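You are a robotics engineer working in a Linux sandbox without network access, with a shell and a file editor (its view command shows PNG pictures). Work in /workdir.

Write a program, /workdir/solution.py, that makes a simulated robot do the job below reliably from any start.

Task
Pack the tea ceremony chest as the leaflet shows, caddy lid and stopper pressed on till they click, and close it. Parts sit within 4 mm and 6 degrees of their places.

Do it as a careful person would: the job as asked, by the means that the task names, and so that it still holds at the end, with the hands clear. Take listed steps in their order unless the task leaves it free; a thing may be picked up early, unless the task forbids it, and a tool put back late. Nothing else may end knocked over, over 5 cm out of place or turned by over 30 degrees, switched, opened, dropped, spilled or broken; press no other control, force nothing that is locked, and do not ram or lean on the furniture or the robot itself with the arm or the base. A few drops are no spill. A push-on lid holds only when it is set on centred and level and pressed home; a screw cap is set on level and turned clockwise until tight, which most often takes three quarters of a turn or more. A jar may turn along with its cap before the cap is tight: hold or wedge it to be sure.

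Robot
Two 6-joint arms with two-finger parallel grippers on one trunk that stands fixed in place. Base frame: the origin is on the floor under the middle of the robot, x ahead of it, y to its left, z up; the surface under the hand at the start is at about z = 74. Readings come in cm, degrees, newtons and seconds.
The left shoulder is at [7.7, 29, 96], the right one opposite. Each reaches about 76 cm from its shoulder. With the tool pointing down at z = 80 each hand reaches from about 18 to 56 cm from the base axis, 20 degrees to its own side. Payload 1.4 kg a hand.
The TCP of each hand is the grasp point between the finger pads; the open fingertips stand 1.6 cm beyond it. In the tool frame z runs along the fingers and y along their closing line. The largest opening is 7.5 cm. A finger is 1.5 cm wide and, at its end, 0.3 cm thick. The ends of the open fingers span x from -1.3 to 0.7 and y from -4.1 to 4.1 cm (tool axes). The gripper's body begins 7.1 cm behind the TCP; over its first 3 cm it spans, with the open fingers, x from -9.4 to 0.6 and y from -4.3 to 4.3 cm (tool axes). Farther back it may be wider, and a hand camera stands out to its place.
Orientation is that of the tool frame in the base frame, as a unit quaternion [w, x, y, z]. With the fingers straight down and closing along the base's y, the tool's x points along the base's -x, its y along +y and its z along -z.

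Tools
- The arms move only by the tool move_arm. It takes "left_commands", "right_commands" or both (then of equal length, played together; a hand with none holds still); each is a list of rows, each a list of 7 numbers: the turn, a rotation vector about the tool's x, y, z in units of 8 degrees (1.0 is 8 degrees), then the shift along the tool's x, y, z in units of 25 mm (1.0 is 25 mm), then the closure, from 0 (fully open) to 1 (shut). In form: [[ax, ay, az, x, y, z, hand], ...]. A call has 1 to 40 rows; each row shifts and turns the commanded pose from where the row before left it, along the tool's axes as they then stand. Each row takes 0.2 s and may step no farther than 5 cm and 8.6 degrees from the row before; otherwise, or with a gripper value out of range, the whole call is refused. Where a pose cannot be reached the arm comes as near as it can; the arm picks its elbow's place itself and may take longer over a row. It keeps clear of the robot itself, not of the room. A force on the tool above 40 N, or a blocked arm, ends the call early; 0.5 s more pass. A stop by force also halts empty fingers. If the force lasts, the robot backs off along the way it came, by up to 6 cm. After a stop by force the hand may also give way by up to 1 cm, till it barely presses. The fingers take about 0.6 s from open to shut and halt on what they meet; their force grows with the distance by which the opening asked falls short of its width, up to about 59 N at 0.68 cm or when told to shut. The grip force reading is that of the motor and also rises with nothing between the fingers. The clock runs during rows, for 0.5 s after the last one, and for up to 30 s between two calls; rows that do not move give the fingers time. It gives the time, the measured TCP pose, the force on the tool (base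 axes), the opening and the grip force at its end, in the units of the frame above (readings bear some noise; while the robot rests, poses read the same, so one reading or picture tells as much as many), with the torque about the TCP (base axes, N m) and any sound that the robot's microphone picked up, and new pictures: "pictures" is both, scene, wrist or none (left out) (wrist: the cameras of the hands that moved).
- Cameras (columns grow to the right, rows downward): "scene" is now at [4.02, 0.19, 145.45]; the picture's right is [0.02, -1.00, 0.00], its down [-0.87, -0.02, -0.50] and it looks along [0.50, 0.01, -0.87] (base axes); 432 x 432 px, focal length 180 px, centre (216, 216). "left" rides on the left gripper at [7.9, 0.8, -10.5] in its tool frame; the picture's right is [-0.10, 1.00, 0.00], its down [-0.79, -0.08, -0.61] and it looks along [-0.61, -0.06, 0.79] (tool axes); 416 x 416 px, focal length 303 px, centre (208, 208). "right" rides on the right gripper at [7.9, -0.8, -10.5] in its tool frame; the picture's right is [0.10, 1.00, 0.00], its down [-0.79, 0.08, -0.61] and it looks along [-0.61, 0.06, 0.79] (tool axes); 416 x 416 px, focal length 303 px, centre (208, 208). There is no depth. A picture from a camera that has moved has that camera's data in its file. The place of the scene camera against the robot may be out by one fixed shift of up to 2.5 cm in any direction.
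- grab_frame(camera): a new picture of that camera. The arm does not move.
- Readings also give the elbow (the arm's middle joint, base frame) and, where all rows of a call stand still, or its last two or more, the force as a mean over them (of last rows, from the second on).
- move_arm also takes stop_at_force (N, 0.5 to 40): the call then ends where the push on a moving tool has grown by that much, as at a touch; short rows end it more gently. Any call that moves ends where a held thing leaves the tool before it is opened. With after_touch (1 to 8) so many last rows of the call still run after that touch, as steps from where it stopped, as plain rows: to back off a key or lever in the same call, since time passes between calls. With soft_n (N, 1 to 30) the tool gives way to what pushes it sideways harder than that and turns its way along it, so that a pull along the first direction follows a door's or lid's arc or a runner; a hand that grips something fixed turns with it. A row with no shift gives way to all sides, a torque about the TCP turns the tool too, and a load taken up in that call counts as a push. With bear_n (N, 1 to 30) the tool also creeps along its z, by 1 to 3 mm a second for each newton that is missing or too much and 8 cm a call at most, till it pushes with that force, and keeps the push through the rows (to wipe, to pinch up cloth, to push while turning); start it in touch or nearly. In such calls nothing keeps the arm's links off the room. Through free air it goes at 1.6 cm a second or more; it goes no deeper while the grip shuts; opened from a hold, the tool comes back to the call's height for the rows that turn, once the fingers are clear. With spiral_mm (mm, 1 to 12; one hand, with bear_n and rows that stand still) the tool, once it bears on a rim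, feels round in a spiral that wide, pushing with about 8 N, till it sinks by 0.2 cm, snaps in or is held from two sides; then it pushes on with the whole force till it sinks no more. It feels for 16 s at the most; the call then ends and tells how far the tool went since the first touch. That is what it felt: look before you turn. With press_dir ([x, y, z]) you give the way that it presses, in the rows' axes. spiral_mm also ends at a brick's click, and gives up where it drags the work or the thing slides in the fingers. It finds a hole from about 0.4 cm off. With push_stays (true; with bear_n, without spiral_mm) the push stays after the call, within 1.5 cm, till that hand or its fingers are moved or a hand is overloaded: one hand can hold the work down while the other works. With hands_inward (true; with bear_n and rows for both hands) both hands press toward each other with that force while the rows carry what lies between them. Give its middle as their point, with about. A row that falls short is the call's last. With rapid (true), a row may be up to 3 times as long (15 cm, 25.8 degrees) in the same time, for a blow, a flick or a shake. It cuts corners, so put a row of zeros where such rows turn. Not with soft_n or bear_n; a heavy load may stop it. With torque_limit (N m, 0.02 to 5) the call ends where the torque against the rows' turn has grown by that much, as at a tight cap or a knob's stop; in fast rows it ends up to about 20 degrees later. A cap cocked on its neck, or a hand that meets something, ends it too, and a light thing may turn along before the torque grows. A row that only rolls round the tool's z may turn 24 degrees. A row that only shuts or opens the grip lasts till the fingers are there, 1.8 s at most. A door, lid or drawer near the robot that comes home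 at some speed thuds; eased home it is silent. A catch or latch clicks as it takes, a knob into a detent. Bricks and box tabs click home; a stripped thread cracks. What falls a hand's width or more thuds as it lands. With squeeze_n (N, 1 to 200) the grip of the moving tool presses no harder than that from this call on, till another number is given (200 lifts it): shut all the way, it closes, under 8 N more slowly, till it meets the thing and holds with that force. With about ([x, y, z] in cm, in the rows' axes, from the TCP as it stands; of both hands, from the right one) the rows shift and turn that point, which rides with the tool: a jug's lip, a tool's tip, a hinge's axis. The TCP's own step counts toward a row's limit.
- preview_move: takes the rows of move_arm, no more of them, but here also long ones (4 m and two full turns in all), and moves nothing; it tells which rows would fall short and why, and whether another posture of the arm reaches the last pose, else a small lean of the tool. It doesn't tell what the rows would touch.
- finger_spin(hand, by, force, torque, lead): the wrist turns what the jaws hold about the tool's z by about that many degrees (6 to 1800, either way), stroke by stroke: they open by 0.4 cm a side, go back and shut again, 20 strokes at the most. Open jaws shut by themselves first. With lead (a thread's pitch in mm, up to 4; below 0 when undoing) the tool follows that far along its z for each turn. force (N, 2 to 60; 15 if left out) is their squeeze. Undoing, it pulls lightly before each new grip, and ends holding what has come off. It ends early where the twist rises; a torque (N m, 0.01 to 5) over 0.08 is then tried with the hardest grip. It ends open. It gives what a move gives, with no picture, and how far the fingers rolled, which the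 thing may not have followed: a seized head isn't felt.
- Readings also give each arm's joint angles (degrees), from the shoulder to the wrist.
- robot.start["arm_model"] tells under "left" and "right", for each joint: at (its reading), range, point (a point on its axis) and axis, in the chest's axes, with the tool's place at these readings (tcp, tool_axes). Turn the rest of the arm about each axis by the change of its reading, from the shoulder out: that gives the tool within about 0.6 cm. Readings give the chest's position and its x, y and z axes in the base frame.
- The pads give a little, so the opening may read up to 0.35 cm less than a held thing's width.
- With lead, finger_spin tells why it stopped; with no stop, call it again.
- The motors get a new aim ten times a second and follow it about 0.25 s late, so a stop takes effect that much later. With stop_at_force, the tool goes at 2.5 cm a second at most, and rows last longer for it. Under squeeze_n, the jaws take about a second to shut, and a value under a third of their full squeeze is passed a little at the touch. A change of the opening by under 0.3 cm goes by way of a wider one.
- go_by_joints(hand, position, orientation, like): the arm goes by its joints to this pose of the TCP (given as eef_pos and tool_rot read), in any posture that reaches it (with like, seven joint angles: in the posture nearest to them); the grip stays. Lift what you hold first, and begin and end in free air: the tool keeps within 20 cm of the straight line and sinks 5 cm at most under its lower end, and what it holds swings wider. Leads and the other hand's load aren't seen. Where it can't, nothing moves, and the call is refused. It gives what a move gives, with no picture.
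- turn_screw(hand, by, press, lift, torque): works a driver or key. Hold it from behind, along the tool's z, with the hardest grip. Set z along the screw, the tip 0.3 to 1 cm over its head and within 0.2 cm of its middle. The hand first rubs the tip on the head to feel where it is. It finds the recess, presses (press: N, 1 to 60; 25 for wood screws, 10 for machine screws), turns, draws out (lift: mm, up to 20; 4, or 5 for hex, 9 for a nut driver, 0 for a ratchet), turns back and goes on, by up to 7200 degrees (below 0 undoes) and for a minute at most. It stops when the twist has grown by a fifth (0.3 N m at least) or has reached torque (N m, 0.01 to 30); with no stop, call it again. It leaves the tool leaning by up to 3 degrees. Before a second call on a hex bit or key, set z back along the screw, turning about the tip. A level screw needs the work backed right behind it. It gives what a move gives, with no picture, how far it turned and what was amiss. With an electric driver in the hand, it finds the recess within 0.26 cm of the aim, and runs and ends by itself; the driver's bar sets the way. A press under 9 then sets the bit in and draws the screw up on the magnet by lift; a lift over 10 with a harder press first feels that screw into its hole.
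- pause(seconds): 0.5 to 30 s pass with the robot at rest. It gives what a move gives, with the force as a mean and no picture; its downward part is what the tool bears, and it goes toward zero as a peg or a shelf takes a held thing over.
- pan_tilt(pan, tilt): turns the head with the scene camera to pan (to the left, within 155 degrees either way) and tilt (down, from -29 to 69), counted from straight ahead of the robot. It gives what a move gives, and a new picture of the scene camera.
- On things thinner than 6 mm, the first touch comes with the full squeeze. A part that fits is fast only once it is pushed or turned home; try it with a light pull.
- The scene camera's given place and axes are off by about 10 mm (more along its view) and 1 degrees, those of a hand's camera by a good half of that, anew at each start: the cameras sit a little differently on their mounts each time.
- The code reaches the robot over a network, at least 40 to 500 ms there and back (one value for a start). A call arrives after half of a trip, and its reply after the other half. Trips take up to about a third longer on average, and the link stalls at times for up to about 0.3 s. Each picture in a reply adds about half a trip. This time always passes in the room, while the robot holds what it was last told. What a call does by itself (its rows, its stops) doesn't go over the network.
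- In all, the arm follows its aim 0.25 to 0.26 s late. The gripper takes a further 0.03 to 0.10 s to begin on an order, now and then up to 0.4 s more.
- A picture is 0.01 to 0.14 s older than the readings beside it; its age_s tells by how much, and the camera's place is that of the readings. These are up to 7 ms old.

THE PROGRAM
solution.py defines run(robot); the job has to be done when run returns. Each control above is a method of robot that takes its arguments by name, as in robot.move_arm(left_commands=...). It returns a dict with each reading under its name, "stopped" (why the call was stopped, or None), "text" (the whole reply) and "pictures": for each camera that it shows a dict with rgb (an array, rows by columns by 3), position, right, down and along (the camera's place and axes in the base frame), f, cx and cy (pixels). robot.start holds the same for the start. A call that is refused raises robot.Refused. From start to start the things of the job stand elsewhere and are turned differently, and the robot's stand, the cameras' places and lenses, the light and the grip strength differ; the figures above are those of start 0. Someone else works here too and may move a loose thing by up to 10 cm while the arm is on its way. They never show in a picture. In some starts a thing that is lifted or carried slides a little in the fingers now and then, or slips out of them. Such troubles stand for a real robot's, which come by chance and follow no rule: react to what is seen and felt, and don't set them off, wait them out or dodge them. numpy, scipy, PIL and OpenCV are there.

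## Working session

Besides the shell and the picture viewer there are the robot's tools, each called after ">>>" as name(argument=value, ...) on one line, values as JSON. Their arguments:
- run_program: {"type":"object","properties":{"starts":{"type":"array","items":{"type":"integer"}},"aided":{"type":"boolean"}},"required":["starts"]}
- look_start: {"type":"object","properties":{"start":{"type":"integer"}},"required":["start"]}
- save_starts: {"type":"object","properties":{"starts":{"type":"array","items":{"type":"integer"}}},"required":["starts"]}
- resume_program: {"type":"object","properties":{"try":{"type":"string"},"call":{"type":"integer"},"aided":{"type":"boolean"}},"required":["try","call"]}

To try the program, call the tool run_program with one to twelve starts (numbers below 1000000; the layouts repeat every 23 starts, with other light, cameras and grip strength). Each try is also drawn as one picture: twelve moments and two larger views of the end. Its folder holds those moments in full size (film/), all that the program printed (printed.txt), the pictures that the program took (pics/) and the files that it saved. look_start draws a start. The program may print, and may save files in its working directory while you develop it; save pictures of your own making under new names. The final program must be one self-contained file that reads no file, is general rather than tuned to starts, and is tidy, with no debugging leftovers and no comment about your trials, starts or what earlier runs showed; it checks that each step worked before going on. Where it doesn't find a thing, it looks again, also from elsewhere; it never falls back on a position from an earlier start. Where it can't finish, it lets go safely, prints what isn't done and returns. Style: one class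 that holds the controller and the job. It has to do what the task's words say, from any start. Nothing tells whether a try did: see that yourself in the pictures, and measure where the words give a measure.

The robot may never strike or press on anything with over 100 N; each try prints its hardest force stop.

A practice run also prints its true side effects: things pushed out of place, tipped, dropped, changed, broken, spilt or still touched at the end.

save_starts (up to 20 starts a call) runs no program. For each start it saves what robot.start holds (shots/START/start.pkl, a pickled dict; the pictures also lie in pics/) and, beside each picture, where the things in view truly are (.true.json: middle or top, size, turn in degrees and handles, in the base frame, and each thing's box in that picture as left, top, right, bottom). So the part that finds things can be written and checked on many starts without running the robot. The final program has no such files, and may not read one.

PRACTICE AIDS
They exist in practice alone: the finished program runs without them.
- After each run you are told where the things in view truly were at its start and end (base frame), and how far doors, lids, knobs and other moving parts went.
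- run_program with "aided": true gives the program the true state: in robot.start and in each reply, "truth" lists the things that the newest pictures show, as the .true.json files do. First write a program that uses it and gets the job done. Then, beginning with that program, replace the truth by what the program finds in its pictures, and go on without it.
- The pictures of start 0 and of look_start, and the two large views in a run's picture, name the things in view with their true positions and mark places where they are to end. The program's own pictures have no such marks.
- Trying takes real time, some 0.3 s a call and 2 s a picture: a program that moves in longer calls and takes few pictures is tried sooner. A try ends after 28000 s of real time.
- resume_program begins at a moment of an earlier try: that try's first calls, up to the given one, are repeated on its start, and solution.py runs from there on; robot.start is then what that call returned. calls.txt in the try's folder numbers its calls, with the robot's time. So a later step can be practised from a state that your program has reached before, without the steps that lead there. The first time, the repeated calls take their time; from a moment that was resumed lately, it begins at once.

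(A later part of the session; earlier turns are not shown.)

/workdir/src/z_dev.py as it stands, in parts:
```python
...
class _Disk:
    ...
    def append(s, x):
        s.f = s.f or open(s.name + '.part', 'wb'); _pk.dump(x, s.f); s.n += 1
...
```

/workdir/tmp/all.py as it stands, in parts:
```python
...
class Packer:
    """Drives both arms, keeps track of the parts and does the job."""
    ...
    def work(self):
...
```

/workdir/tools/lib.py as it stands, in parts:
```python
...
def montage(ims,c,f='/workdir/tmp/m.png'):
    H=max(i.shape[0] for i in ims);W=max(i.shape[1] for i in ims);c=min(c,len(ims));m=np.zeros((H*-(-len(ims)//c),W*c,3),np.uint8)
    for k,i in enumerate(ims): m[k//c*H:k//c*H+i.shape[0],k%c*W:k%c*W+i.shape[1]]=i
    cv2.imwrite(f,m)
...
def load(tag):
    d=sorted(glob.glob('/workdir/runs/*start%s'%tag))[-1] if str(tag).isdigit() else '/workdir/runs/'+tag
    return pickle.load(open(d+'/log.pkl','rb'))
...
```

>>> run_program(starts=[61,70,71,72,73,74,75,76,78,79,80,82], aided=true)

```text
start 61: the program ran to its end; ended at 1517 s after 764 calls; force stops 0; side effects: none; picture: runs/033_start61/film.png
truly, at the start (base frame, cm): tea chest middle [58.0, 7.0, 79.3], turned -90.0 degrees; matcha bowl middle [56.3, -12.5, 77.8], turned -90.0 degrees; purple pad middle [54.6, -34.1, 74.4], turned -154.0 degrees; red caddy middle [46.6, -17.6, 76.6], turned 65.0 degrees; black tube middle [34.7, -32.5, 76.9], turned -46.0 degrees; bamboo whisk middle [72.7, -26.3, 75.2], turned 98.0 degrees; blue sweets jar middle [47.4, -34.3, 75.9], turned -180.0 degrees; pink holder middle [38.3, 21.5, 77.0], turned -16.0 degrees; linen roll middle [63.4, -18.1, 78.0], turned 83.0 degrees; upper tier middle [58.0, 32.2, 76.6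], turned -90.0 degrees; scoop case middle [46.1, 44.3, 75.8], turned -94.0 degrees; folded hand fan middle [38.0, 33.0, 75.8], turned -90.0 degrees; chest lid middle [40.0, 7.0, 76.3], turned -90.0 degrees; caddy lid middle [31.7, -16.4, 75.8], turned -164.0 degrees; straw stopper middle [38.9, -20.6, 76.1], turned -94.0 degrees; green work board middle [49.5, 7.0, 74.9], turned -90.0 degrees
truly, at the end (base frame, cm): tea chest middle [41.3, 4.7, 79.3], turned -89.0 degrees; upper tier middle [41.3, 4.7, 84.6], turned -89.0 degrees; chest lid middle [41.3, 4.7, 86.9], turned -89.0 degrees; green work board middle [49.5, 7.0, 74.9], turned -90.0 degrees
Trying again: the chest is not where it was
Trying again: the tube is not where it was
The chest is packed and closed.
real 3268 cpu 201 MB 441

start 70: the program ran to its end; ended at 976 s after 677 calls; force stops 0; side effects: none; picture: runs/033_start70/film.png
truly, at the start (base frame, cm): tea chest middle [53.0, 2.0, 79.3], turned -90.0 degrees; matcha bowl middle [54.5, -22.0, 77.8], turned 12.0 degrees; purple pad middle [73.3, -24.2, 74.4], turned -113.0 degrees; red caddy middle [38.5, -16.0, 76.6], turned 174.0 degrees; black tube middle [59.0, -37.7, 76.5], turned 31.0 degrees; bamboo whisk middle [43.9, -41.2, 77.4], turned 89.0 degrees; blue sweets jar middle [44.3, -28.7, 77.5], turned 37.0 degrees; pink holder middle [30.7, 21.3, 77.0], turned 38.0 degrees; linen roll middle [31.7, -32.3, 78.0], turned 39.0 degrees; upper tier middle [53.0, 27.2, 76.6], turned -90.0 degrees; scoop case middle [40.5, 29.5, 75.8], turned -90.0 degrees; folded hand fan middle [31.9, 35.1, 75.8], turned -99.0 degrees; chest lid middle [35.0, 2.0, 76.3], turned -90.0 degrees; caddy lid middle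 [26.8, -15.2, 75.8], turned 152.0 degrees; straw stopper middle [26.1, -35.7, 75.1], turned 127.0 degrees; green work board middle [44.5, 2.0, 74.9], turned -90.0 degrees
truly, at the end (base frame, cm): tea chest middle [40.8, -0.7, 79.3], turned -89.0 degrees; upper tier middle [40.7, -0.7, 84.6], turned -89.0 degrees; chest lid middle [40.7, -0.7, 86.9], turned -90.0 degrees; green work board middle [44.5, 2.0, 74.9], turned -90.0 degrees
The chest is packed and closed.
real 2497 cpu 152 MB 405

start 71: the program ran to its end; ended at 1319 s after 731 calls; force stops 0; side effects: none; picture: runs/033_start71/film.png
truly, at the start (base frame, cm): tea chest middle [53.0, 2.0, 79.3], turned -90.0 degrees; matcha bowl middle [51.3, -17.5, 77.8], turned -90.0 degrees; purple pad middle [31.9, -27.4, 75.4], turned 138.0 degrees; red caddy middle [43.9, -31.4, 76.6], turned 148.0 degrees; black tube middle [59.1, -39.4, 76.5], turned 101.0 degrees; bamboo whisk middle [41.9, -24.7, 78.4], turned 21.0 degrees; blue sweets jar middle [55.7, -25.9, 77.5], turned 77.0 degrees; pink holder middle [32.0, 26.6, 77.0], turned -1.0 degrees; linen roll middle [28.5, -18.9, 78.0], turned 17.0 degrees; upper tier middle [53.0, 27.2, 76.6], turned -90.0 degrees; scoop case middle [38.5, 33.2, 75.8], turned 74.0 degrees; folded hand fan middle [25.6, 26.6, 74.9], turned 85.0 degrees; chest lid middle [35.0, 2.0, 76.3], turned -90.0 degrees; caddy lid middle [41.5, -39.4, 75.0], turned -33.0 degrees; straw stopper middle [35.8, -22.3, 76.1], turned -92.0 degrees; green work board middle [44.5, 2.0, 74.9], turned -90.0 degrees
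truly, at the end (base frame, cm): tea chest middle [39.4, -1.0, 79.3], turned -90.0 degrees; upper tier middle [39.3, -1.1, 84.6], turned -90.0 degrees; chest lid middle [39.4, -1.1, 86.9], turned -90.0 degrees; green work board middle [44.5, 2.0, 74.9], turned -90.0 degrees
The chest is packed and closed.
real 2897 cpu 151 MB 405

start 72: the program ran to its end; ended at 1460 s after 827 calls; force stops 0; side effects: none; picture: runs/033_start72/film.png
truly, at the start (base frame, cm): tea chest middle [53.0, 2.0, 79.3], turned -90.0 degrees; matcha bowl middle [51.3, -17.5, 77.8], turned -90.0 degrees; purple pad middle [52.0, -35.9, 75.1], turned -162.0 degrees; red caddy middle [40.8, -15.0, 76.6], turned -90.0 degrees; black tube middle [63.9, -24.5, 76.9], turned 168.0 degrees; bamboo whisk middle [42.4, -23.6, 78.4], turned 38.0 degrees; blue sweets jar middle [64.4, -34.0, 76.5], turned -64.0 degrees; pink holder middle [26.0, 24.4, 76.0], turned -152.0 degrees; linen roll middle [25.1, -29.2, 77.0], turned 155.0 degrees; upper tier middle [53.0, 27.2, 76.6], turned -90.0 degrees; scoop case middle [39.1, 35.3, 75.8], turned 83.0 degrees; folded hand fan middle [33.7, 37.8, 75.8], turned -91.0 degrees; chest lid middle [33.6, 2.8, 76.3], turned 90.0 degrees; caddy lid middle [29.6, -41.0, 75.0], turned -160.0 degrees; straw stopper middle [45.9, -40.9, 75.1], turned 151.0 degrees; green work board middle [44.5, 2.0, 74.9], turned -90.0 degrees
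truly, at the end (base frame, cm): tea chest middle [39.1, 0.0, 79.3], turned -88.0 degrees; upper tier middle [39.2, 0.0, 84.6], turned -88.0 degrees; chest lid middle [39.3, 0.0, 86.9], turned 92.0 degrees; green work board middle [44.5, 2.0, 74.9], turned -90.0 degrees
Trying again: the linen is not where it was
The chest is packed and closed.
real 3279 cpu 186 MB 422

start 73: the program ran to its end; ended at 944 s after 685 calls; force stops 0; side effects: none; picture: runs/033_start73/film.png
truly, at the start (base frame, cm): tea chest middle [52.6, 4.6, 79.3], turned -88.0 degrees; matcha bowl middle [41.2, -40.4, 76.8], turned 0.0 degrees; purple pad middle [50.6, -25.0, 75.4], turned 70.0 degrees; red caddy middle [41.0, -12.7, 76.6], turned -88.0 degrees; black tube middle [33.2, -23.7, 77.5], turned -147.0 degrees; bamboo whisk middle [56.7, -14.9, 78.4], turned -71.0 degrees; blue sweets jar middle [48.7, -15.3, 77.5], turned -86.0 degrees; pink holder middle [25.1, 19.8, 76.0], turned -29.0 degrees; linen roll middle [57.6, -22.7, 78.0], turned -177.0 degrees; upper tier middle [51.8, 29.8, 76.6], turned -88.0 degrees; scoop case middle [39.2, 31.7, 75.8], turned -88.0 degrees; folded hand fan middle [35.4, 31.8, 75.8], turned 96.0 degrees; chest lid middle [34.6, 4.1, 76.3], turned -88.0 degrees; caddy lid middle [62.5, -37.5, 75.0], turned -80.0 degrees; straw stopper middle [29.9, -30.8, 76.1], turned 174.0 degrees; green work board middle [44.1, 4.4, 74.9], turned -88.0 degrees
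truly, at the end (base frame, cm): tea chest middle [41.5, 2.3, 79.3], turned -87.0 degrees; upper tier middle [41.4, 2.2, 84.6], turned -87.0 degrees; chest lid middle [41.3, 2.2, 86.9], turned -87.0 degrees; green work board middle [44.1, 4.4, 74.9], turned -88.0 degrees
Trying again: the lid is not where it was
The chest is packed and closed.
real 2377 cpu 157 MB 405

start 74: the program ran to its end; ended at 1166 s after 797 calls; force stops 0; side effects: none; picture: runs/033_start74/film.png
truly, at the start (base frame, cm): tea chest middle [57.2, 9.5, 79.3], turned -89.0 degrees; matcha bowl middle [53.7, -9.0, 77.8], turned 8.0 degrees; purple pad middle [57.9, -26.5, 75.4], turned 12.0 degrees; red caddy middle [66.0, -40.5, 75.6], turned 48.0 degrees; black tube middle [48.6, -29.5, 77.0], turned -32.0 degrees; bamboo whisk middle [33.9, -26.0, 78.4], turned -164.0 degrees; blue sweets jar middle [39.5, -21.2, 77.5], turned 176.0 degrees; pink holder middle [32.0, 27.4, 77.0], turned -46.0 degrees; linen roll middle [54.0, -18.6, 78.0], turned -5.0 degrees; upper tier middle [56.6, 34.7, 76.6], turned -89.0 degrees; scoop case middle [44.1, 36.7, 75.8], turned -89.0 degrees; folded hand fan middle [36.6, 35.0, 75.8], turned -89.0 degrees; chest lid middle [39.2, 9.0, 76.3], turned -89.0 degrees; caddy lid middle [36.2, -34.2, 75.0], turned -140.0 degrees; green work board middle [48.7, 9.3, 74.9], turned -89.0 degrees
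truly, at the end (base frame, cm): tea chest middle [36.5, 7.0, 79.3], turned -88.0 degrees; upper tier middle [36.5, 7.0, 84.6], turned -88.0 degrees; chest lid middle [36.6, 7.0, 86.9], turned -88.0 degrees; green work board middle [48.7, 9.3, 74.9], turned -89.0 degrees
Trying again: the cap is not where it was
The chest is packed and closed.
real 2758 cpu 162 MB 406

start 75: the program ran to its end; ended at 1136 s after 733 calls; force stops 0; side effects: none; picture: runs/033_start75/film.png
truly, at the start (base frame, cm): tea chest middle [58.0, -3.0, 79.3], turned -90.0 degrees; matcha bowl middle [45.0, -43.1, 76.8], turned -175.0 degrees; purple pad middle [74.7, -43.2, 74.4], turned -30.0 degrees; red caddy middle [32.8, -19.0, 76.6], turned -10.0 degrees; black tube middle [61.0, -36.6, 77.5], turned -28.0 degrees; bamboo whisk middle [56.6, -22.7, 78.4], turned 67.0 degrees; blue sweets jar middle [47.0, -18.3, 77.5], turned 131.0 degrees; pink holder middle [30.5, 23.5, 76.0], turned -127.0 degrees; linen roll middle [57.2, -43.4, 77.0], turned 148.0 degrees; upper tier middle [58.0, 22.2, 76.6], turned -90.0 degrees; scoop case middle [46.4, 27.4, 75.8], turned 85.0 degrees; folded hand fan middle [40.8, 18.3, 75.8], turned -80.0 degrees; chest lid middle [40.0, -3.0, 76.3], turned -90.0 degrees; caddy lid middle [45.8, -28.0, 76.0], turned -90.0 degrees; straw stopper middle [34.2, -25.0, 76.1], turned -85.0 degrees; green work board middle [49.5, -3.0, 74.9], turned -90.0 degrees
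truly, at the end (base frame, cm): tea chest middle [40.6, -3.3, 79.3], turned -91.0 degrees; upper tier middle [40.5, -3.4, 84.6], turned -91.0 degrees; chest lid middle [40.6, -3.4, 86.9], turned -91.0 degrees; green work board middle [49.5, -3.0, 74.9], turned -90.0 degrees
Trying again: the linen is not where it was
Trying again: the cap is not where it was
The chest is packed and closed.
real 2677 cpu 181 MB 404

start 76: the program ran to its end; ended at 981 s after 692 calls; force stops 0; side effects: none; picture: runs/033_start76/film.png
truly, at the start (base frame, cm): tea chest middle [53.0, 2.0, 79.3], turned -90.0 degrees; matcha bowl middle [55.7, -18.6, 77.8], turned -18.0 degrees; purple pad middle [62.6, -33.4, 75.1], turned 101.0 degrees; red caddy middle [38.7, -23.2, 76.6], turned -91.0 degrees; black tube middle [55.2, -32.6, 77.5], turned 94.0 degrees; bamboo whisk middle [25.7, -25.4, 77.4], turned -9.0 degrees; blue sweets jar middle [29.1, -18.9, 77.5], turned 172.0 degrees; pink holder middle [28.3, 33.9, 77.0], turned -53.0 degrees; linen roll middle [32.9, -29.9, 78.0], turned -105.0 degrees; upper tier middle [53.0, 27.2, 76.6], turned -90.0 degrees; scoop case middle [39.2, 38.7, 75.8], turned 70.0 degrees; folded hand fan middle [33.0, 28.0, 75.8], turned -90.0 degrees; chest lid middle [35.0, 2.0, 76.3], turned -90.0 degrees; caddy lid middle [41.1, -41.7, 75.0], turned 90.0 degrees; straw stopper middle [54.8, -40.5, 75.1], turned -151.0 degrees; green work board middle [44.5, 2.0, 74.9], turned -90.0 degrees
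truly, at the end (base frame, cm): tea chest middle [40.8, -0.7, 79.3], turned -89.0 degrees; upper tier middle [40.7, -0.8, 84.6], turned -89.0 degrees; chest lid middle [40.6, -0.8, 86.9], turned -89.0 degrees; green work board middle [44.5, 2.0, 74.9], turned -90.0 degrees
Trying again: the bowl is not where it was
The chest is packed and closed.
real 2379 cpu 122 MB 405

start 78: the program ran to its end; ended at 1084 s after 804 calls; force stops 0; side effects: none; picture: runs/033_start78/film.png
truly, at the start (base frame, cm): tea chest middle [52.8, -2.2, 79.3], turned -91.0 degrees; matcha bowl middle [50.9, -21.7, 77.8], turned -91.0 degrees; purple pad middle [54.2, -33.3, 75.4], turned 90.0 degrees; red caddy middle [39.3, -26.2, 76.6], turned 41.0 degrees; black tube middle [57.7, -42.0, 76.5], turned 27.0 degrees; bamboo whisk middle [47.2, -44.6, 77.4], turned -102.0 degrees; blue sweets jar middle [25.1, -27.9, 77.0], turned 165.0 degrees; pink holder middle [58.9, 23.6, 77.0], turned 112.0 degrees; linen roll middle [39.7, -39.9, 77.0], turned 173.0 degrees; upper tier middle [46.3, 29.7, 76.6], turned 81.0 degrees; scoop case middle [28.6, 24.8, 75.8], turned 81.0 degrees; folded hand fan middle [33.2, 24.0, 75.8], turned -91.0 degrees; chest lid middle [34.8, -2.0, 76.3], turned -91.0 degrees; caddy lid middle [39.3, -33.6, 76.0], turned 171.0 degrees; straw stopper middle [28.5, -42.0, 74.9], turned -3.0 degrees; green work board middle [44.3, -2.1, 74.9], turned -91.0 degrees
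truly, at the end (base frame, cm): tea chest middle [39.5, -1.7, 79.3], turned -91.0 degrees; upper tier middle [39.6, -1.8, 84.6], turned 89.0 degrees; chest lid middle [39.7, -1.9, 86.9], turned -91.0 degrees; green work board middle [44.3, -2.1, 74.9], turned -91.0 degrees
The chest is packed and closed.
real 2608 cpu 135 MB 416

start 79: the program ran to its end; ended at 1019 s after 755 calls; force stops 0; side effects: none; picture: runs/033_start79/film.png
truly, at the start (base frame, cm): tea chest middle [53.0, 12.3, 79.3], turned -90.0 degrees; matcha bowl middle [51.4, -7.2, 77.8], turned -90.0 degrees; purple pad middle [72.0, -14.5, 74.4], turned -63.0 degrees; red caddy middle [28.8, -28.3, 76.2], turned -18.0 degrees; black tube middle [36.7, -12.5, 77.5], turned 132.0 degrees; bamboo whisk middle [56.0, -24.4, 78.4], turned 6.0 degrees; blue sweets jar middle [63.6, -15.4, 76.5], turned -162.0 degrees; pink holder middle [40.8, 28.2, 77.0], turned -90.0 degrees; linen roll middle [48.8, -27.5, 77.0], turned -90.0 degrees; upper tier middle [52.8, 37.5, 76.6], turned -90.0 degrees; scoop case middle [41.3, 48.4, 75.8], turned 84.0 degrees; folded hand fan middle [27.6, 35.3, 75.8], turned -78.0 degrees; chest lid middle [35.0, 12.2, 76.3], turned -90.0 degrees; caddy lid middle [46.0, -33.1, 75.0], turned 20.0 degrees; green work board middle [44.5, 12.3, 74.9], turned -90.0 degrees
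truly, at the end (base frame, cm): tea chest middle [41.5, 9.4, 79.3], turned -89.0 degrees; upper tier middle [41.6, 9.3, 84.6], turned -89.0 degrees; chest lid middle [41.7, 9.3, 86.9], turned -89.0 degrees; green work board middle [44.5, 12.3, 74.9], turned -90.0 degrees
The chest is packed and closed.
real 2460 cpu 118 MB 425

start 80: the program ran to its end; ended at 900 s after 592 calls; force stops 0; side effects: none; picture: runs/033_start80/film.png
truly, at the start (base frame, cm): tea chest middle [53.0, 2.0, 79.3], turned -90.0 degrees; matcha bowl middle [50.1, -17.5, 77.8], turned 106.0 degrees; purple pad middle [45.6, -40.9, 74.4], turned 66.0 degrees; red caddy middle [63.1, -27.1, 76.1], turned 46.0 degrees; black tube middle [31.5, -26.8, 77.5], turned 132.0 degrees; bamboo whisk middle [53.2, -41.5, 77.4], turned -123.0 degrees; blue sweets jar middle [38.8, -16.4, 77.5], turned -100.0 degrees; pink holder middle [38.2, 24.3, 77.0], turned -147.0 degrees; linen roll middle [25.2, -26.1, 77.0], turned 70.0 degrees; upper tier middle [53.0, 27.2, 76.6], turned -90.0 degrees; scoop case middle [38.8, 37.2, 75.8], turned 99.0 degrees; folded hand fan middle [30.1, 30.9, 75.8], turned -100.0 degrees; chest lid middle [35.0, 2.0, 76.3], turned -90.0 degrees; caddy lid middle [30.0, -36.1, 75.7], turned 139.0 degrees; straw stopper middle [43.8, -34.9, 76.1], turned 135.0 degrees; green work board middle [44.5, 2.0, 74.9], turned -90.0 degrees
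truly, at the end (base frame, cm): tea chest middle [39.5, -1.0, 79.3], turned -91.0 degrees; upper tier middle [39.5, -1.0, 84.6], turned -91.0 degrees; chest lid middle [39.4, -1.0, 86.9], turned -91.0 degrees; green work board middle [44.5, 2.0, 74.9], turned -90.0 degrees
The chest is packed and closed.
real 2232 cpu 127 MB 434

start 82: the program ran to its end; ended at 1238 s after 725 calls; force stops 0; side effects: none; picture: runs/033_start82/film.png
truly, at the start (base frame, cm): tea chest middle [53.0, 2.0, 79.3], turned -90.0 degrees; matcha bowl middle [51.3, -17.5, 77.8], turned -90.0 degrees; purple pad middle [61.3, -25.1, 75.4], turned -166.0 degrees; bamboo whisk middle [37.3, -36.7, 77.4], turned -38.0 degrees; blue sweets jar middle [34.3, -19.3, 77.5], turned 22.0 degrees; pink holder middle [39.6, 27.0, 77.0], turned 178.0 degrees; linen roll middle [26.1, -21.7, 77.0], turned -97.0 degrees; upper tier middle [53.0, 27.2, 76.6], turned -90.0 degrees; scoop case middle [39.7, 39.2, 75.8], turned -95.0 degrees; folded hand fan middle [31.2, 33.4, 75.8], turned -103.0 degrees; chest lid middle [35.0, 2.0, 76.3], turned -90.0 degrees; caddy lid middle [47.1, -43.1, 75.0], turned 10.0 degrees; straw stopper middle [37.7, -28.9, 76.1], turned 83.0 degrees; green work board middle [44.5, 2.0, 74.9], turned -90.0 degrees
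truly, at the end (base frame, cm): tea chest middle [39.6, -1.0, 79.3], turned -89.0 degrees; upper tier middle [39.6, -1.1, 84.6], turned -89.0 degrees; chest lid middle [39.6, -1.2, 86.9], turned -89.0 degrees; green work board middle [44.5, 2.0, 74.9], turned -90.0 degrees
Trying again: the tier is not where it was
The chest is packed and closed.
real 2792 cpu 128 MB 451
```

```bash
cd /workdir/tools; python ends.py $(cd ../runs; ls -d 033_*) | sed -E 's/[a-z]+\(-?[0-2],-?[0-2],-?[01]\) ?//g'; grep "SITS.*False\|ERR\|REFUSED\|ODD" ../runs/033*/notes.txt | grep -v snap | cut -c13-170; cat ends.py
```

```text
033_start61 ['snap', 'pop', 'snap', 'snap']
033_start70 y-1 y-1 ['snap', 'snap']
033_start71 ['snap', 'snap']
033_start72 y180 ['snap', 'snap']
033_start73 ['snap', 'snap']
033_start74 pad(1,3,0) ['snap', 'snap']
033_start75 ['snap', 'snap']
033_start76 y-1 ['snap', 'snap']
033_start78 y180 ['snap', 'snap']
033_start79 whis(3,1,0) ['snap', 'pop', 'snap', 'snap']
033_start80 y1 ['snap', 'snap']
033_start82 ['snap', 'pop', 'snap', 'snap']
start61/notes.txt:54 187s    ERR pick the chest is not where it was
start61/notes.txt:81 251s    ERR pick the tube is not where it was
start61/notes.txt:343 754s    ODD {'heard': 'pop'}
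start72/notes.txt:359 711s  SITS pad False bel [ 0.27  0.13 -0.1 ] t0.3 TRUE [ 0.1 -0.   0. ] t0
start72/notes.txt:397 762s  SITS pad False bel [ 0.18  0.13 -0.06] t0.1 TRUE [0.11 0.2  0.  ] t0
start72/notes.txt:522 952s  SITS caddy False bel [ 0.14  0.02 -0.03] t0.5 TRUE [ 0.1  -0.    0.02] t0
start72/notes.txt:574 1031s    ERR pick the linen is not where it was
start73/notes.txt:26 99s    ERR pick the lid is not where it was
start73/notes.txt:313 471s  SITS pad False bel [ 0.18  0.08 -0.09] t0.8 TRUE [0.11 0.09 0.  ] t0
start73/notes.txt:506 714s  SITS cap False bel [0.22 0.3  0.12] t2.0 TRUE [0. 0. 0.] t0
start74/notes.txt:380 615s  SITS caddy False bel [0.25 0.37 0.02] t1.5 TRUE [0.22 0.49 0.02] t0
start74/notes.txt:421 666s  SITS caddy False bel [ 0.19  0.22 -0.  ] t0.9 TRUE [0.21 0.19 0.02] t0
start74/notes.txt:474 727s  SITS caddy False bel [ 0.12 -0.07  0.02] t5.8 TRUE [ 0.1  -0.1   0.02] t0
start74/notes.txt:579 858s    ERR pick the cap is not where it was
start75/notes.txt:468 746s    ERR pick the linen is not where it was
start75/notes.txt:517 819s    ERR pick the cap is not where it was
start76/notes.txt:87 185s    ERR pick the bowl is not where it was
start76/notes.txt:320 508s  SITS pad False bel [ 0.29 -0.05  0.09] t1.9 TRUE [0.2 0.1 0. ] t0
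start76/notes.txt:443 655s  SITS caddy False bel [0.15 0.03 0.02] t0.4 TRUE [0.2  0.1  0.02] t0
start78/notes.txt:316 494s  SITS pad False bel [ 0.04  0.32 -0.06] t1.2 TRUE [0.09 0.3  0.  ] t0
start78/notes.txt:360 543s  SITS pad False bel [ 0.17 -0.36 -0.16] t1.2 TRUE [-0.1 -0.   0. ] t0
start78/notes.txt:399 590s  SITS pad False bel [ 0.   -0.26  0.01] t2.1 TRUE [-0.09 -0.3   0.  ] t0
start79/notes.txt:272 396s    ODD {'heard': 'pop'}
start79/notes.txt:359 511s  SITS pad False bel [ 0.18  0.07 -0.09] t0.7 TRUE [0.1 0.1 0. ] t0
start79/notes.txt:397 556s  SITS pad False bel [-0.29 -0.01 -0.04] t2.3 TRUE [-0.3   0.01  0.  ] t0
start82/notes.txt:259 493s    ODD {'heard': 'pop'}
start82/notes.txt:401 713s  SITS caddy False bel [0.09 0.1  0.  ] t0.0 TRUE [0.1  0.1  0.02] t0
start82/notes.txt:531 914s    ERR pick the tier is not where it was
from lib import *
# true offsets of the packed parts from their places in the chest's frame, when last seen; and the sounds
def place(n): return np.zeros(3) if n=='chest' else place(PLACES[n][0])+PLACES[n][1]
for tag in sys.argv[1:]:
    log=load(tag);T={};E={}
    for n,k,r in log:
        now={SH[t['name']]:t for t in r.get('truth') or [] if t['name'] in SH}
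        if 'chest' not in now: continue
        c=now['chest'];R=yawed(-(c['yaw']+90)*DEG)[:3,:3]
        for n,t in now.items():
            if n in PLACES: E[n]=(R@np.r_[np.subtract(t['centre'],c['centre'])[:2],t['foot_top_z'][0]-c['foot_top_z'][0]]-place(n),t['tilt'],t['yaw']-c['yaw'])
    print(tag,*['%s(%s)%s'%(n[:4],','.join('%.0f'%(10*x+1e-9) for x in E[n][0]).replace('-0','0'),(' t%d'%E[n][1] if E[n][1]%180 else '')+(' y%d'%E[n][2] if E[n][2] and not PARTS[n].round else '')) for n in PLACES if n in E],[r['heard'] for n,k,r in log if r.get('heard')])
```

```bash
cd /workdir/tools; rm -f ../tmp/m.png; cat > t_mem.py <<'E'
import resource
M=lambda:resource.getrusage(0).ru_maxrss//1000
from lib import *
import lib,tracemalloc
print('import',M())
tag=sys.argv[1];l=load(tag)[:120];import gc;gc.collect()
class R:
    class Refused(Exception):pass
    start=l[0][2];i=0
    def __getattr__(s,n):
        def f(**k):
            s.i+=1
            if l[s.i][0]!=n: raise OSError('diverged %d'%s.i)
            return l[s.i][2]
        return f
tracemalloc.start();peaks={}
def w(n):
    f=getattr(Packer,n)
    def g(s,*a,**k):
        tracemalloc.reset_peak();r=f(s,*a,**k);c,p=tracemalloc.get_traced_memory();peaks[n]=max(peaks.get(n,(0,)),(p//10**6,c//10**6,str(a[0])[:10]));return r
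    setattr(Packer,n,g)
for n in 'candidates find_board plan watch route tour'.split(): w(n)
try: Packer(R()).work()
except Exception as e: print(e)
print(peaks)
E
python t_mem.py 033_start71; python - <<'E'
from lib import *
import re
ims=[]
for tag in ('033_start72','033_start71','033_start78'):
    l=load(tag)
    for n in ('lid','tier'):
        i=[int(x.split()[0]) for x in open('/workdir/runs/%s/notes.txt'%tag) if 'SITS %s True'%n in x][-1]
        (h,pic),=l[i-1][2]['pictures'].items();ims.append(pic['rgb'][::-1,::-1,::-1])
montage(ims[::2]+ims[1::2],3)
E
```

```text
import 105
tuple index out of range
{}
```

View /workdir/tmp/m.png

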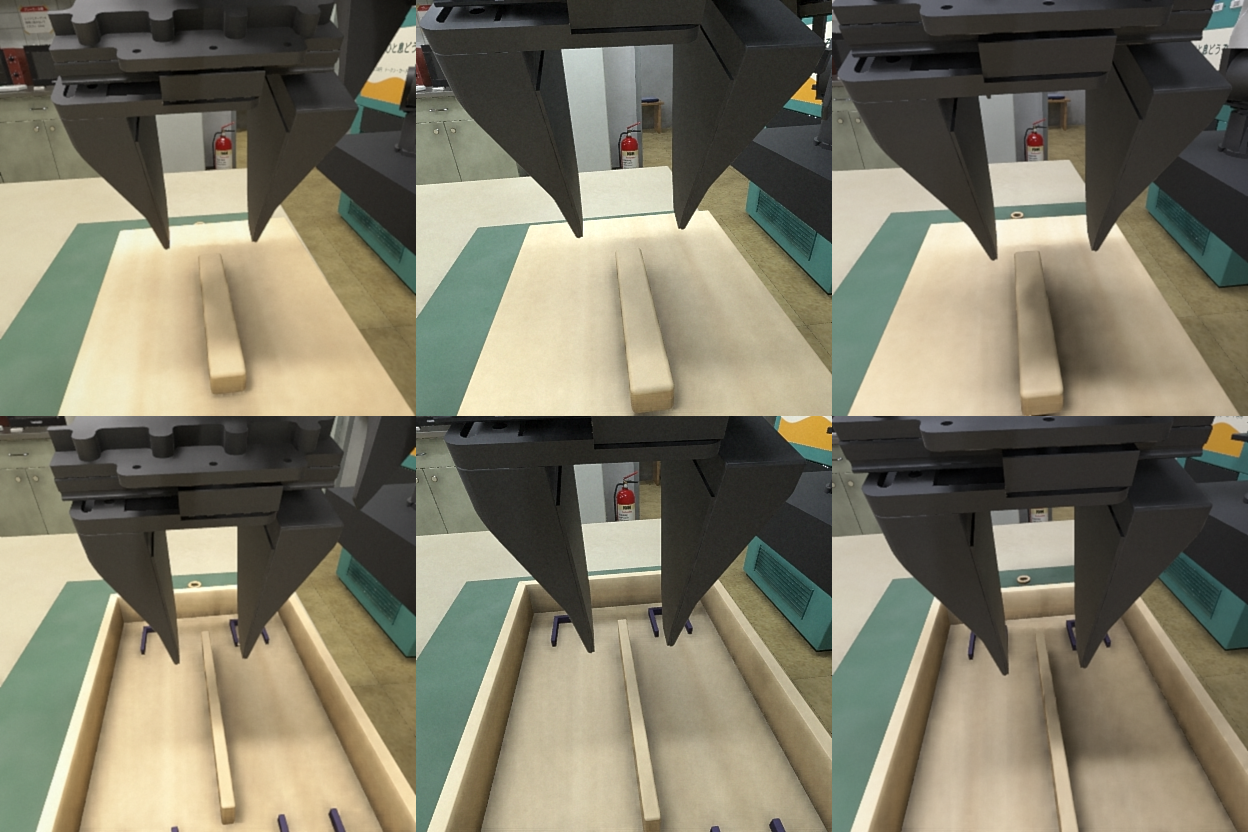

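```bash
cd /workdir/tools; sed -i 's/str(a\[0\])\[:10\]/str(a[:1])[:14]/' t_mem.py; python t_mem.py 033_start71; cat ../src/c_where.py
```

```text
import 105
Trying again: list index out of range
Trying again: list index out of range
Trying again: list index out of range
Trying again: list index out of range
Trying again: list index out of range
Trying again: list index out of range
Trying again: list index out of range
Trying again: list index out of range
Trying again: list index out of range
Trying again: list index out of range
Trying again: list index out of range
Trying again: list index out of range
Trying again: list index out of range
Trying again: list index out of range
the holder could not be brought to its place
{'tour': (91, 90, '()'), 'find_board': (122, 90, '([namespace(ha'), 'candidates': (288, 90, "('tier',)"), 'plan': (69, 1, "('tube',)"), 'route': (95, 93, "('left',)"), 'watch': (95, 1, "('left',)")}
# The map of the table on which parts are searched: rows run along x and columns along y.
MAP_CORNER = np.array([16.0, -78.0])
MAP_CELL = 0.3
MAP_SHAPE = (216, 512)
MAP_POINTS = MAP_CORNER + MAP_CELL * np.moveaxis(np.indices(MAP_SHAPE), 0, -1)

# A fit with this score needs no second look.
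SURE = 0.56


def flatten(view, image, height):
    """An image of a view, laid out on the map as if all it shows were at one height."""
    x, y, z, origin = inverse(view.pose)[:3].T
    plane = np.c_[MAP_CELL * y, MAP_CELL * x, origin + MAP_CORNER[0] * x + MAP_CORNER[1] * y + height * z]
    lens = np.array([[view.focal, 0, view.centre[0]], [0, view.focal, view.centre[1]], [0, 0, 1]])
    flat = cv2.warpPerspective(image, lens @ plane, MAP_SHAPE[::-1], flags=cv2.INTER_LINEAR | cv2.WARP_INVERSE_MAP)
    rows, columns = np.ogrid[:MAP_SHAPE[0], :MAP_SHAPE[1]]
    flat[plane[2, 0] * columns + plane[2, 1] * rows + plane[2, 2] < 3] = 0
    return flat


def blurred(image, size):
    return cv2.GaussianBlur(image, (0, 0), size / MAP_CELL)


def summits(score, count, apart):
    """The highest cells of a map that lie some way apart."""
    tops = np.argwhere((score == cv2.dilate(score, np.ones((int(2 * apart / MAP_CELL),) * 2))) & (score > 0))
    return [tuple(cell) for cell in sorted(tops, key=lambda cell: -score[tuple(cell)])[:count]]


def beyond_sides(name, yaw):
    """How far map cells round a part's middle lie beyond its long sides, and beyond its short ones."""
    half = PARTS[name].high[:2]
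    cells = int(1.15 * norm(half) / MAP_CELL)
    span = np.arange(-cells, cells + 1) * MAP_CELL
    local = (span[:, None] + 1j * span) * np.exp(-1j * yaw)
    return abs(local.real) - half[0], abs(local.imag) - half[1]


def best_matches(pairs, height):
    """Level poses at which a map agrees best with a pattern; pairs holds the two for each yaw."""
    scores = [cv2.filter2D(np.float32(image), -1, np.float32(pattern), borderType=cv2.BORDER_CONSTANT)
              for image, pattern in pairs.values()]
    yaws = np.array(list(pairs))[np.argmax(scores, 0)]
    return [yawed(yaws[cell], (*MAP_POINTS[cell], height)) for cell in summits(np.max(scores, 0), 4, 1.0)]


def board_guesses(views):
    """Poses at which the board's outline takes in most of the green that some views show."""
    green = sum(flatten(view, view.clear * likeness(view.rgb * view.gains, ["green"]), TABLE + 1) for view in views)
    share = green / (0.5 + sum(flatten(view, view.clear, TABLE + 1) for view in views))
    outside = {yaw: np.maximum(*beyond_sides("board", yaw)) for yaw in np.arange(-32, 33, 8) * DEG}
    return best_matches({yaw: (blurred(share, 1.5), 2 * (far < 0) - (far < 7)) for yaw, far in outside.items()}, TABLE)


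def rectangle_guesses(name, views, height):
    """Poses at which the straight edges of some views, laid out at a height, frame a part."""
    total, seen, pairs = 0, 0.7, {}
    for view in views:
        clear = cv2.erode(flatten(view, view.clear, height), np.ones((3, 3)))
        dx, dy = np.gradient(flatten(view, view.rgb, height), axis=(0, 1))
        doubled = ((dx + 1j * dy) ** 2).sum(-1)
        total, seen = total + clear * doubled / (abs(doubled) + 300), seen + clear
    for yaw in np.arange(-90, 90, 3) * DEG:
        x, y = beyond_sides(name, yaw)
        pairs[yaw] = (total / seen * np.exp(-2j * yaw)).real, np.sign(x - y) * np.exp(-4.5 * np.maximum(x, y) ** 2)
    return best_matches(pairs, height)


def unexplained(view, known):
    """Where a view shows neither the robot nor a known part."""
    free = np.ones_like(view.clear)
    for name, T in known.items():
        for body in PARTS[name].solids[name == "board":]:
            fill_hull(free, view, apply(T, body.edges[::3, :3]), 0)
    return view.clear * cv2.erode(free, np.ones((5, 5)))


def faint_edges(view, mask):
    """Where a view shows a sharp edge that is pale on both sides, as of white linen on the table."""
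    fine, coarse = (cv2.GaussianBlur(view.rgb, (0, 0), size) for size in (1.0, 2.0))
    pale = cv2.erode(mask * likeness(view.rgb * view.gains, ["white", "wood"]), np.ones((9, 9)))
    white = cv2.dilate(likeness(fine * view.gains, ["white"]), np.ones((5, 5)))
    return cv2.dilate(pale * white * np.clip(norm(fine - coarse) / 2.5 - 0.8, 0, 1), np.ones((5, 5)))


def on_leaflet(board, points):
    """Which of some points lie behind the board, where the leaflet stands with its white paper and its pictures."""
    x, y = np.moveaxis((points[..., :2] - board[:2, 3]) @ board[:2, :2], -1, 0)
    return (x > 17.2) & (abs(y) < 24)


def colour_spots(name, views, known, wanted, faint):
    """Patches that look like a part in all views: each with its middle, the heading of its long side, and its peak."""
    shape, images, layers = PARTS[name], [], []
    for view in views:
        mask = unexplained(view, known)
        like = faint_edges(view, mask) if faint else likeness(view.rgb * view.gains, shape.colours)
        images.append(np.dstack([mask * like, mask]))
    wanted = wanted * (1 - 0.7 * on_leaflet(known["board"], MAP_POINTS))
    heights = TABLE + np.array([0.9, 1.9, 3.0, 4.5, 6.0, 8.0, 11.0])
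    for height in heights:
        like, seen = np.moveaxis(sum(flatten(view, image, height) for view, image in zip(views, images)), -1, 0)
        near, far = (blurred(like, size) / (blurred(seen, size) + (5 if faint else 0.8))
                     for size in (0.4 * shape.high[0], 1.5 * shape.high[0] + 1))
        layers.append((near - far) * wanted * (1 if height < TABLE + 1 + shape.high[2] else 0.6))
    score, spots = np.max(layers, 0), []
    for cell in summits(score, 3 if faint else 5, 2.0):
        level = np.argmax([layer[cell] for layer in layers])
        patches = cv2.connectedComponents((layers[level] > 0.4 * score[cell]).astype(np.uint8))[1]
        patch = np.argwhere(patches == patches[cell]).astype(np.float32)
        middle, sides, angle = cv2.minAreaRect(patch)
        if score[cell] > 0.03:
            spots.append((np.r_[MAP_CORNER + np.array(middle) * MAP_CELL, heights[level]],
                          (angle + 90 * (sides[0] > sides[1])) * DEG, MAP_POINTS[cell]))
    return spots


def about_middle(name, middle, turn):
    """The pose of a part that has its middle at a point and is turned like another pose."""
    return placed(turn, middle - turn[:3, :3] @ PARTS[name].middle)


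def turned_over(name, T, turn):
    """A part's pose after a turn about its middle, given in its own axes."""
    return T @ pose(PARTS[name].middle, turn) @ pose(-PARTS[name].middle)


def laid_flat(name, T, known):
    """The pose of a bar put flat on its lowest face, if it lies on level ground with nothing near that it could lean on."""
    points, middle = apply(T, PARTS[name].points), apply(T, PARTS[name].middle)
    floor = ground(known["board"], points)
    points[:, 2] = floor.min() + 0.5
    if np.ptp(floor) or middle[2] > floor[0] + 1.4 or clearance(points, known).min() < 0.3:
        return T
    axis = T[:3, abs(T[2, :3]).argmax()]
    return about_middle(name, middle, swung(T, axis * np.sign(axis[2]), UP))


def in_sight(points, view, known):
    return ((sample(view.clear, project(view, points)) > 0.99) & ~hidden(points, view.pose[:3, 3], known)
            & ((points - view.pose[:3, 3]) @ view.pose[:3, 2] > 2))


def colour_shares(name, T, views, known):
    """How much of a part at a pose has its colours in the views, how much of its patches, and of its surroundings."""
    shape, like, seen = PARTS[name], np.array([0.0, 2.0, 0.0]), np.array([1e-6, 2.0, 1e-6])
    for view in views:
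        lines, sight = trace(name, shape.solids[0].edges, T, view, {}), unit(view.pose[:3, 3] - apply(T, shape.middle))
        probes = [(2, (lines.pixels + 6 * lines.normal)[lines.outline], shape.colours)]
        for k, local, colours in [(0, 0.8 * (shape.points - shape.middle) + shape.middle, shape.colours)] + [
                (1, piece.points, piece.colours) for piece in shape.patches if sight @ T[:3, :3] @ piece.normal > 0.4]:
            points = apply(T, local)
            probes.append((k, project(view, points[in_sight(points, view, known)]), colours))
        for k, pixels, colours in probes:
            like[k] += likeness(sample(view.rgb, pixels) * view.gains, colours).sum()
            seen[k] += len(pixels)
    return like / seen


def credit(name, found, views, known):
    """How much speaks for a fit: its edges and colours, that it is in plain sight, and that it rests on something."""
    body, patches, around = colour_shares(name, found.pose, views, known)
    gap = abs(clearance(apply(found.pose, PARTS[name].points), known).min())
    factors = [0.5 + 1.5 * body, 1 if name in MARKS else 0.55 + 0.7 * patches, 1.15 - (0.35 if name == "linen" else 0.6) * around,
               0.45 + 0.7 * found.share, 1.2 - 0.5 * gap, 1 if name in REVERSIBLE else 1.8 + found.pose[2, 2],
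               name != "linen" or not on_leaflet(known["board"], apply(found.pose, PARTS[name].middle))]
    return (found.match + 0.4 * found.detail) * found.count / (found.count + 15) * np.clip(factors, 0.55, 1).prod()


def lone_credit(name, T, views, known):
    """The mean credit of a part near a pose, fitted to each view by itself."""
    fits = [fit(name, PARTS[name].edges, T, scatter(0.35, DEG), [view], known, 2.0) for view in views]
    return np.mean([credit(name, found, [view], known) if found else 0 for found, view in zip(fits, views)])


def best_pose(name, guesses, shift, turn, views, known):
    """Fit a resting part from several guesses, and the best of them again."""
    shape, fits = PARTS[name], []
    for keep, narrow in ((5, 1.0), (3, 0.5), (1, 0.25)):
        spread = scatter(shift, turn, pose(shape.middle)) * narrow ** 2
        fits = [found for found in (fit(name, shape.edges, T, spread, views, known, 2.0) for T in guesses) if found]
        for found in fits:
            found.score = credit(name, found, views, known)
        fits = sorted(fits, key=lambda found: -found.score)[:keep]
        guesses = [found.pose for found in fits]
        if len(guesses) == 5 and shape.round:
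            guesses.append(turned_over(name, guesses[0], (np.pi, 0, 0)))
    return fits


def best_views(name, point, views, known):
    """The few views that show the surroundings of a point best."""
    around = point + 0.7 * PARTS[name].high[0] * directions(20) * (1, 1, 0.3)
    worth = [in_sight(around, view, known).mean() / norm(point - view.pose[:3, 3]) for view in views]
    return [views[k] for k in np.argsort(worth)[::-1][:4] if worth[k] > 0.4 * max(worth)]


def tumbled_guesses(name, last, views, known):
    """Poses near a box's last one, level or not, at which its rim lies on edges that no known part explains."""
    rng, (x, y, _) = np.random.default_rng(0), PARTS[name].high
    corners = np.array([[x, y, 0], [-x, y, 0], [-x, -y, 0], [x, -y, 0]])
    rim, fields = np.linspace(corners, np.roll(corners, 1, 0), 8, axis=1).reshape(-1, 3), []
    for view in views:
        rows, columns = np.gradient(view.rgb, axis=(0, 1))
        doubled, free = ((columns + 1j * rows) ** 2).sum(-1), view.clear.copy()
        for other, T in known.items():
            for pixel in trace(other, PARTS[other].edges, T, view, known).pixels.round().astype(int):
                cv2.circle(free, pixel.tolist(), 4, 0, -1)
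        doubled *= free / (abs(doubled) + 60)
        fields.append(np.dstack([doubled.real, doubled.imag]).astype(np.float32))
    twists = rng.normal(size=(40000, 6)) * [4.5, 4.5, 0, 0.3, 0.3, 0.25] + np.r_[last[:2, 3], np.zeros(4)]
    twists[:, 2] = RIMS[name] + rng.uniform(TABLE, min(last[2, 3] + 2, TABLE + 13), len(twists))
    twists[::3, 2:5] = RIMS[name] + last[2, 3], 0, 0
    for blur, keep in ((7, 1500), (5, 800), (3.5, 400), (2.5, 200), (1.8, 200)):
        poses = np.array([nudge(twist) for twist in twists]) @ yawed(yaw_of(last))
        score = np.zeros((len(poses), 4))
        for view, field in zip(views, fields):
            pixels = project(view, apply(poses, rim)).reshape(-1, 4, 8, 2)
            run = (unit(pixels[:, :, -1] - pixels[:, :, 0]) @ [1, -1j]) ** 2
            found = sample(cv2.GaussianBlur(field, (0, 0), blur), pixels).mean(2) @ [1, 1j]
            score = score - (found * run).real
        best = np.argsort(-np.sqrt(score.clip(0) + 0.02).sum(1))[:keep]
        twists = np.repeat(twists[best], 12, 0) + rng.normal(size=(12 * keep, 6)) * np.repeat([0.06, 0.008], 3) * blur
    return list(poses[best[[0, 10, 50, 150]]])


def box_fits(name, views, known, last):
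    """Fits of a wooden box wherever the views show a level rectangle of its size, and near its last pose."""
    guesses = [T for T in rectangle_guesses(name, views, TABLE + 0.7 + RIMS[name])
               if all(norm((T - known[box])[:2, 3]) > 12 for box in RIMS if box in known)]
    if last is not None:
        guesses += tumbled_guesses(name, last, best_views(name, last[:3, 3], views, {}), known)
    return [found for T in guesses for found in best_pose(name, [T @ pose(-UP * RIMS[name])], 0.6, 2 * DEG,
                                                          best_views(name, T[:3, 3], views, known), known)]


def footing(point, known):
    """Where something that is lowered at this x and y meets the table or a known part."""
    column = np.linspace((*point[:2], TABLE + 14), (*point[:2], TABLE), 281)
    return column[np.argmax(clearance(column, known) < 0.02)]


def small_fits(name, views, known, wanted):
    """The best fit of a small part at each place where the views show its colours: outside the boxes first."""
    shape, fits = PARTS[name], []
    for masked in (known, {other: T for other, T in known.items() if other not in (*RIMS, "bowl")}):
        spots = colour_spots(name, views, masked, wanted, False)
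        for point, yaw, peak in spots + (colour_spots(name, views, masked, wanted, True) if name == "linen" else []):
            foot, some = footing(point, known), best_views(name, point, views, known)
            middle = np.r_[point[:2], max(foot[2] + min(shape.high[0], shape.middle[2]), point[2] - 1.5)]
            slides = [pose((0, along, 0)) for along in ((0,) if shape.round else (-4.5, -2.2, 0, 2.2, 4.5))]
            turns = ([swung(np.eye(4), UP, axis + 1e-6) for axis in directions(36)] if shape.round
                     else [yawed(yaw) @ pose(turn=(0, roll * DEG, 0)) for roll in (-25, 0, 25)])
            upright = best_pose(name, [yawed(yaw, foot) @ slide for slide in slides] + [yawed(yaw, footing(peak, known))],
                                (0.7, 0.7, 0.2), (DEG, DEG, 3 * DEG), some, known)
            leaning = best_pose(name, [about_middle(name, middle, turn) @ slide for turn in turns for slide in slides],
                                0.8, 14 * DEG if shape.round else (4 * DEG, 10 * DEG, 3 * DEG), some, known)
            for found in leaning:
                found.score -= 0.03
            fits += sorted(upright + leaning, key=lambda found: found.score)[-1:]
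            if name in MARKS and upright + leaning:
                T = fits[-1].pose = right_way_round(name, fits[-1].pose, views, known)
                sign = colour_shares(name, T, some, known)[1] if shape.patches else mark_strength(name, T, views, known)
                fits[-1].score += 0.3 * (sign - 0.6)
            if fits and fits[-1].score > SURE + 0.05:
                break
        if any(found.score > 0.35 for found in fits):
            break
    for found in fits:
        if name == "holder" and abs(found.pose[2, 2]) < 0.5:
            evidence = hollowness(name, found.pose, views, known)
            found.pose = turned_over(name, found.pose, (np.pi * (evidence < 0), 0, 0))
            found.score = min(found.score, SURE - 0.05 + abs(evidence) / 4)
    return fits


def hollowness(name, T, views, known):
    """How much some views speak for a lying cup being open at its top: the open end is the darker one."""
    shape, evidence = PARTS[name], 0.0
    for view in views:
        for side in (-1, 1):
            points = apply(T, np.vstack([(1 + side) * shape.middle, 0.9 * shape.points + 0.1 * shape.middle]))
            facing = side * unit(view.pose[:3, 3] - points[0]) @ T[:3, 2]
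            if facing > 0.15 and in_sight(points[:1], view, known).all():
                light = sample(view.rgb, project(view, points)).mean(1) + 1
                evidence += side * facing * np.clip(np.log(0.32 * np.percentile(light, 75) / light[0]), -0.5, 0.5)
    return evidence


def mark_strength(name, T, views, known):
    """How clearly some view shows a part's mark, if the part has this pose."""
    along, art = MARKS[name]
    pattern = cv2.resize(np.array([["#+. ".index(cell) for cell in row] for row in art], np.float32), None, fx=2, fy=2)
    pattern = (pattern - pattern.mean()) / pattern.std() / pattern.size
    x, y = (0.05 * (size / 2 - 0.5 - np.arange(size)) for size in np.add(pattern.shape, (8, 14)))
    points = apply(T, np.stack(np.broadcast_arrays(x[:, None], y + along, PARTS[name].high[2]), -1))
    best = 0.0
    for view in views:
        facing = unit(view.pose[:3, 3] - points[0, 0]) @ T[:3, 2]
        if facing > 0.35 and in_sight(points[::5, ::5].reshape(-1, 3), view, known).all():
            blue = sample(view.rgb, project(view, points))[..., 2].copy()
            agreement = cv2.matchTemplate(blue, pattern, cv2.TM_CCOEFF_NORMED)
            contrast = abs(cv2.matchTemplate(blue, pattern, cv2.TM_CCORR))
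            best = max(best, (agreement * contrast / (contrast + 1.5)).max())
    return best


def right_way_round(name, T, views, known):
    """Among the poses with the same outline, the one that suits a part's mark and patches best."""
    poses = [turned_over(name, T @ yawed(yaw), (0, roll * DEG, 0)) for yaw in (0, np.pi) for roll in (0, 90, 180, 270)]
    return max(poses, key=lambda other: max(mark_strength(name, other, views, known), 0.4) + 0.01 * other[2, 2]
               + colour_shares(name, other, views, known)[1])
```

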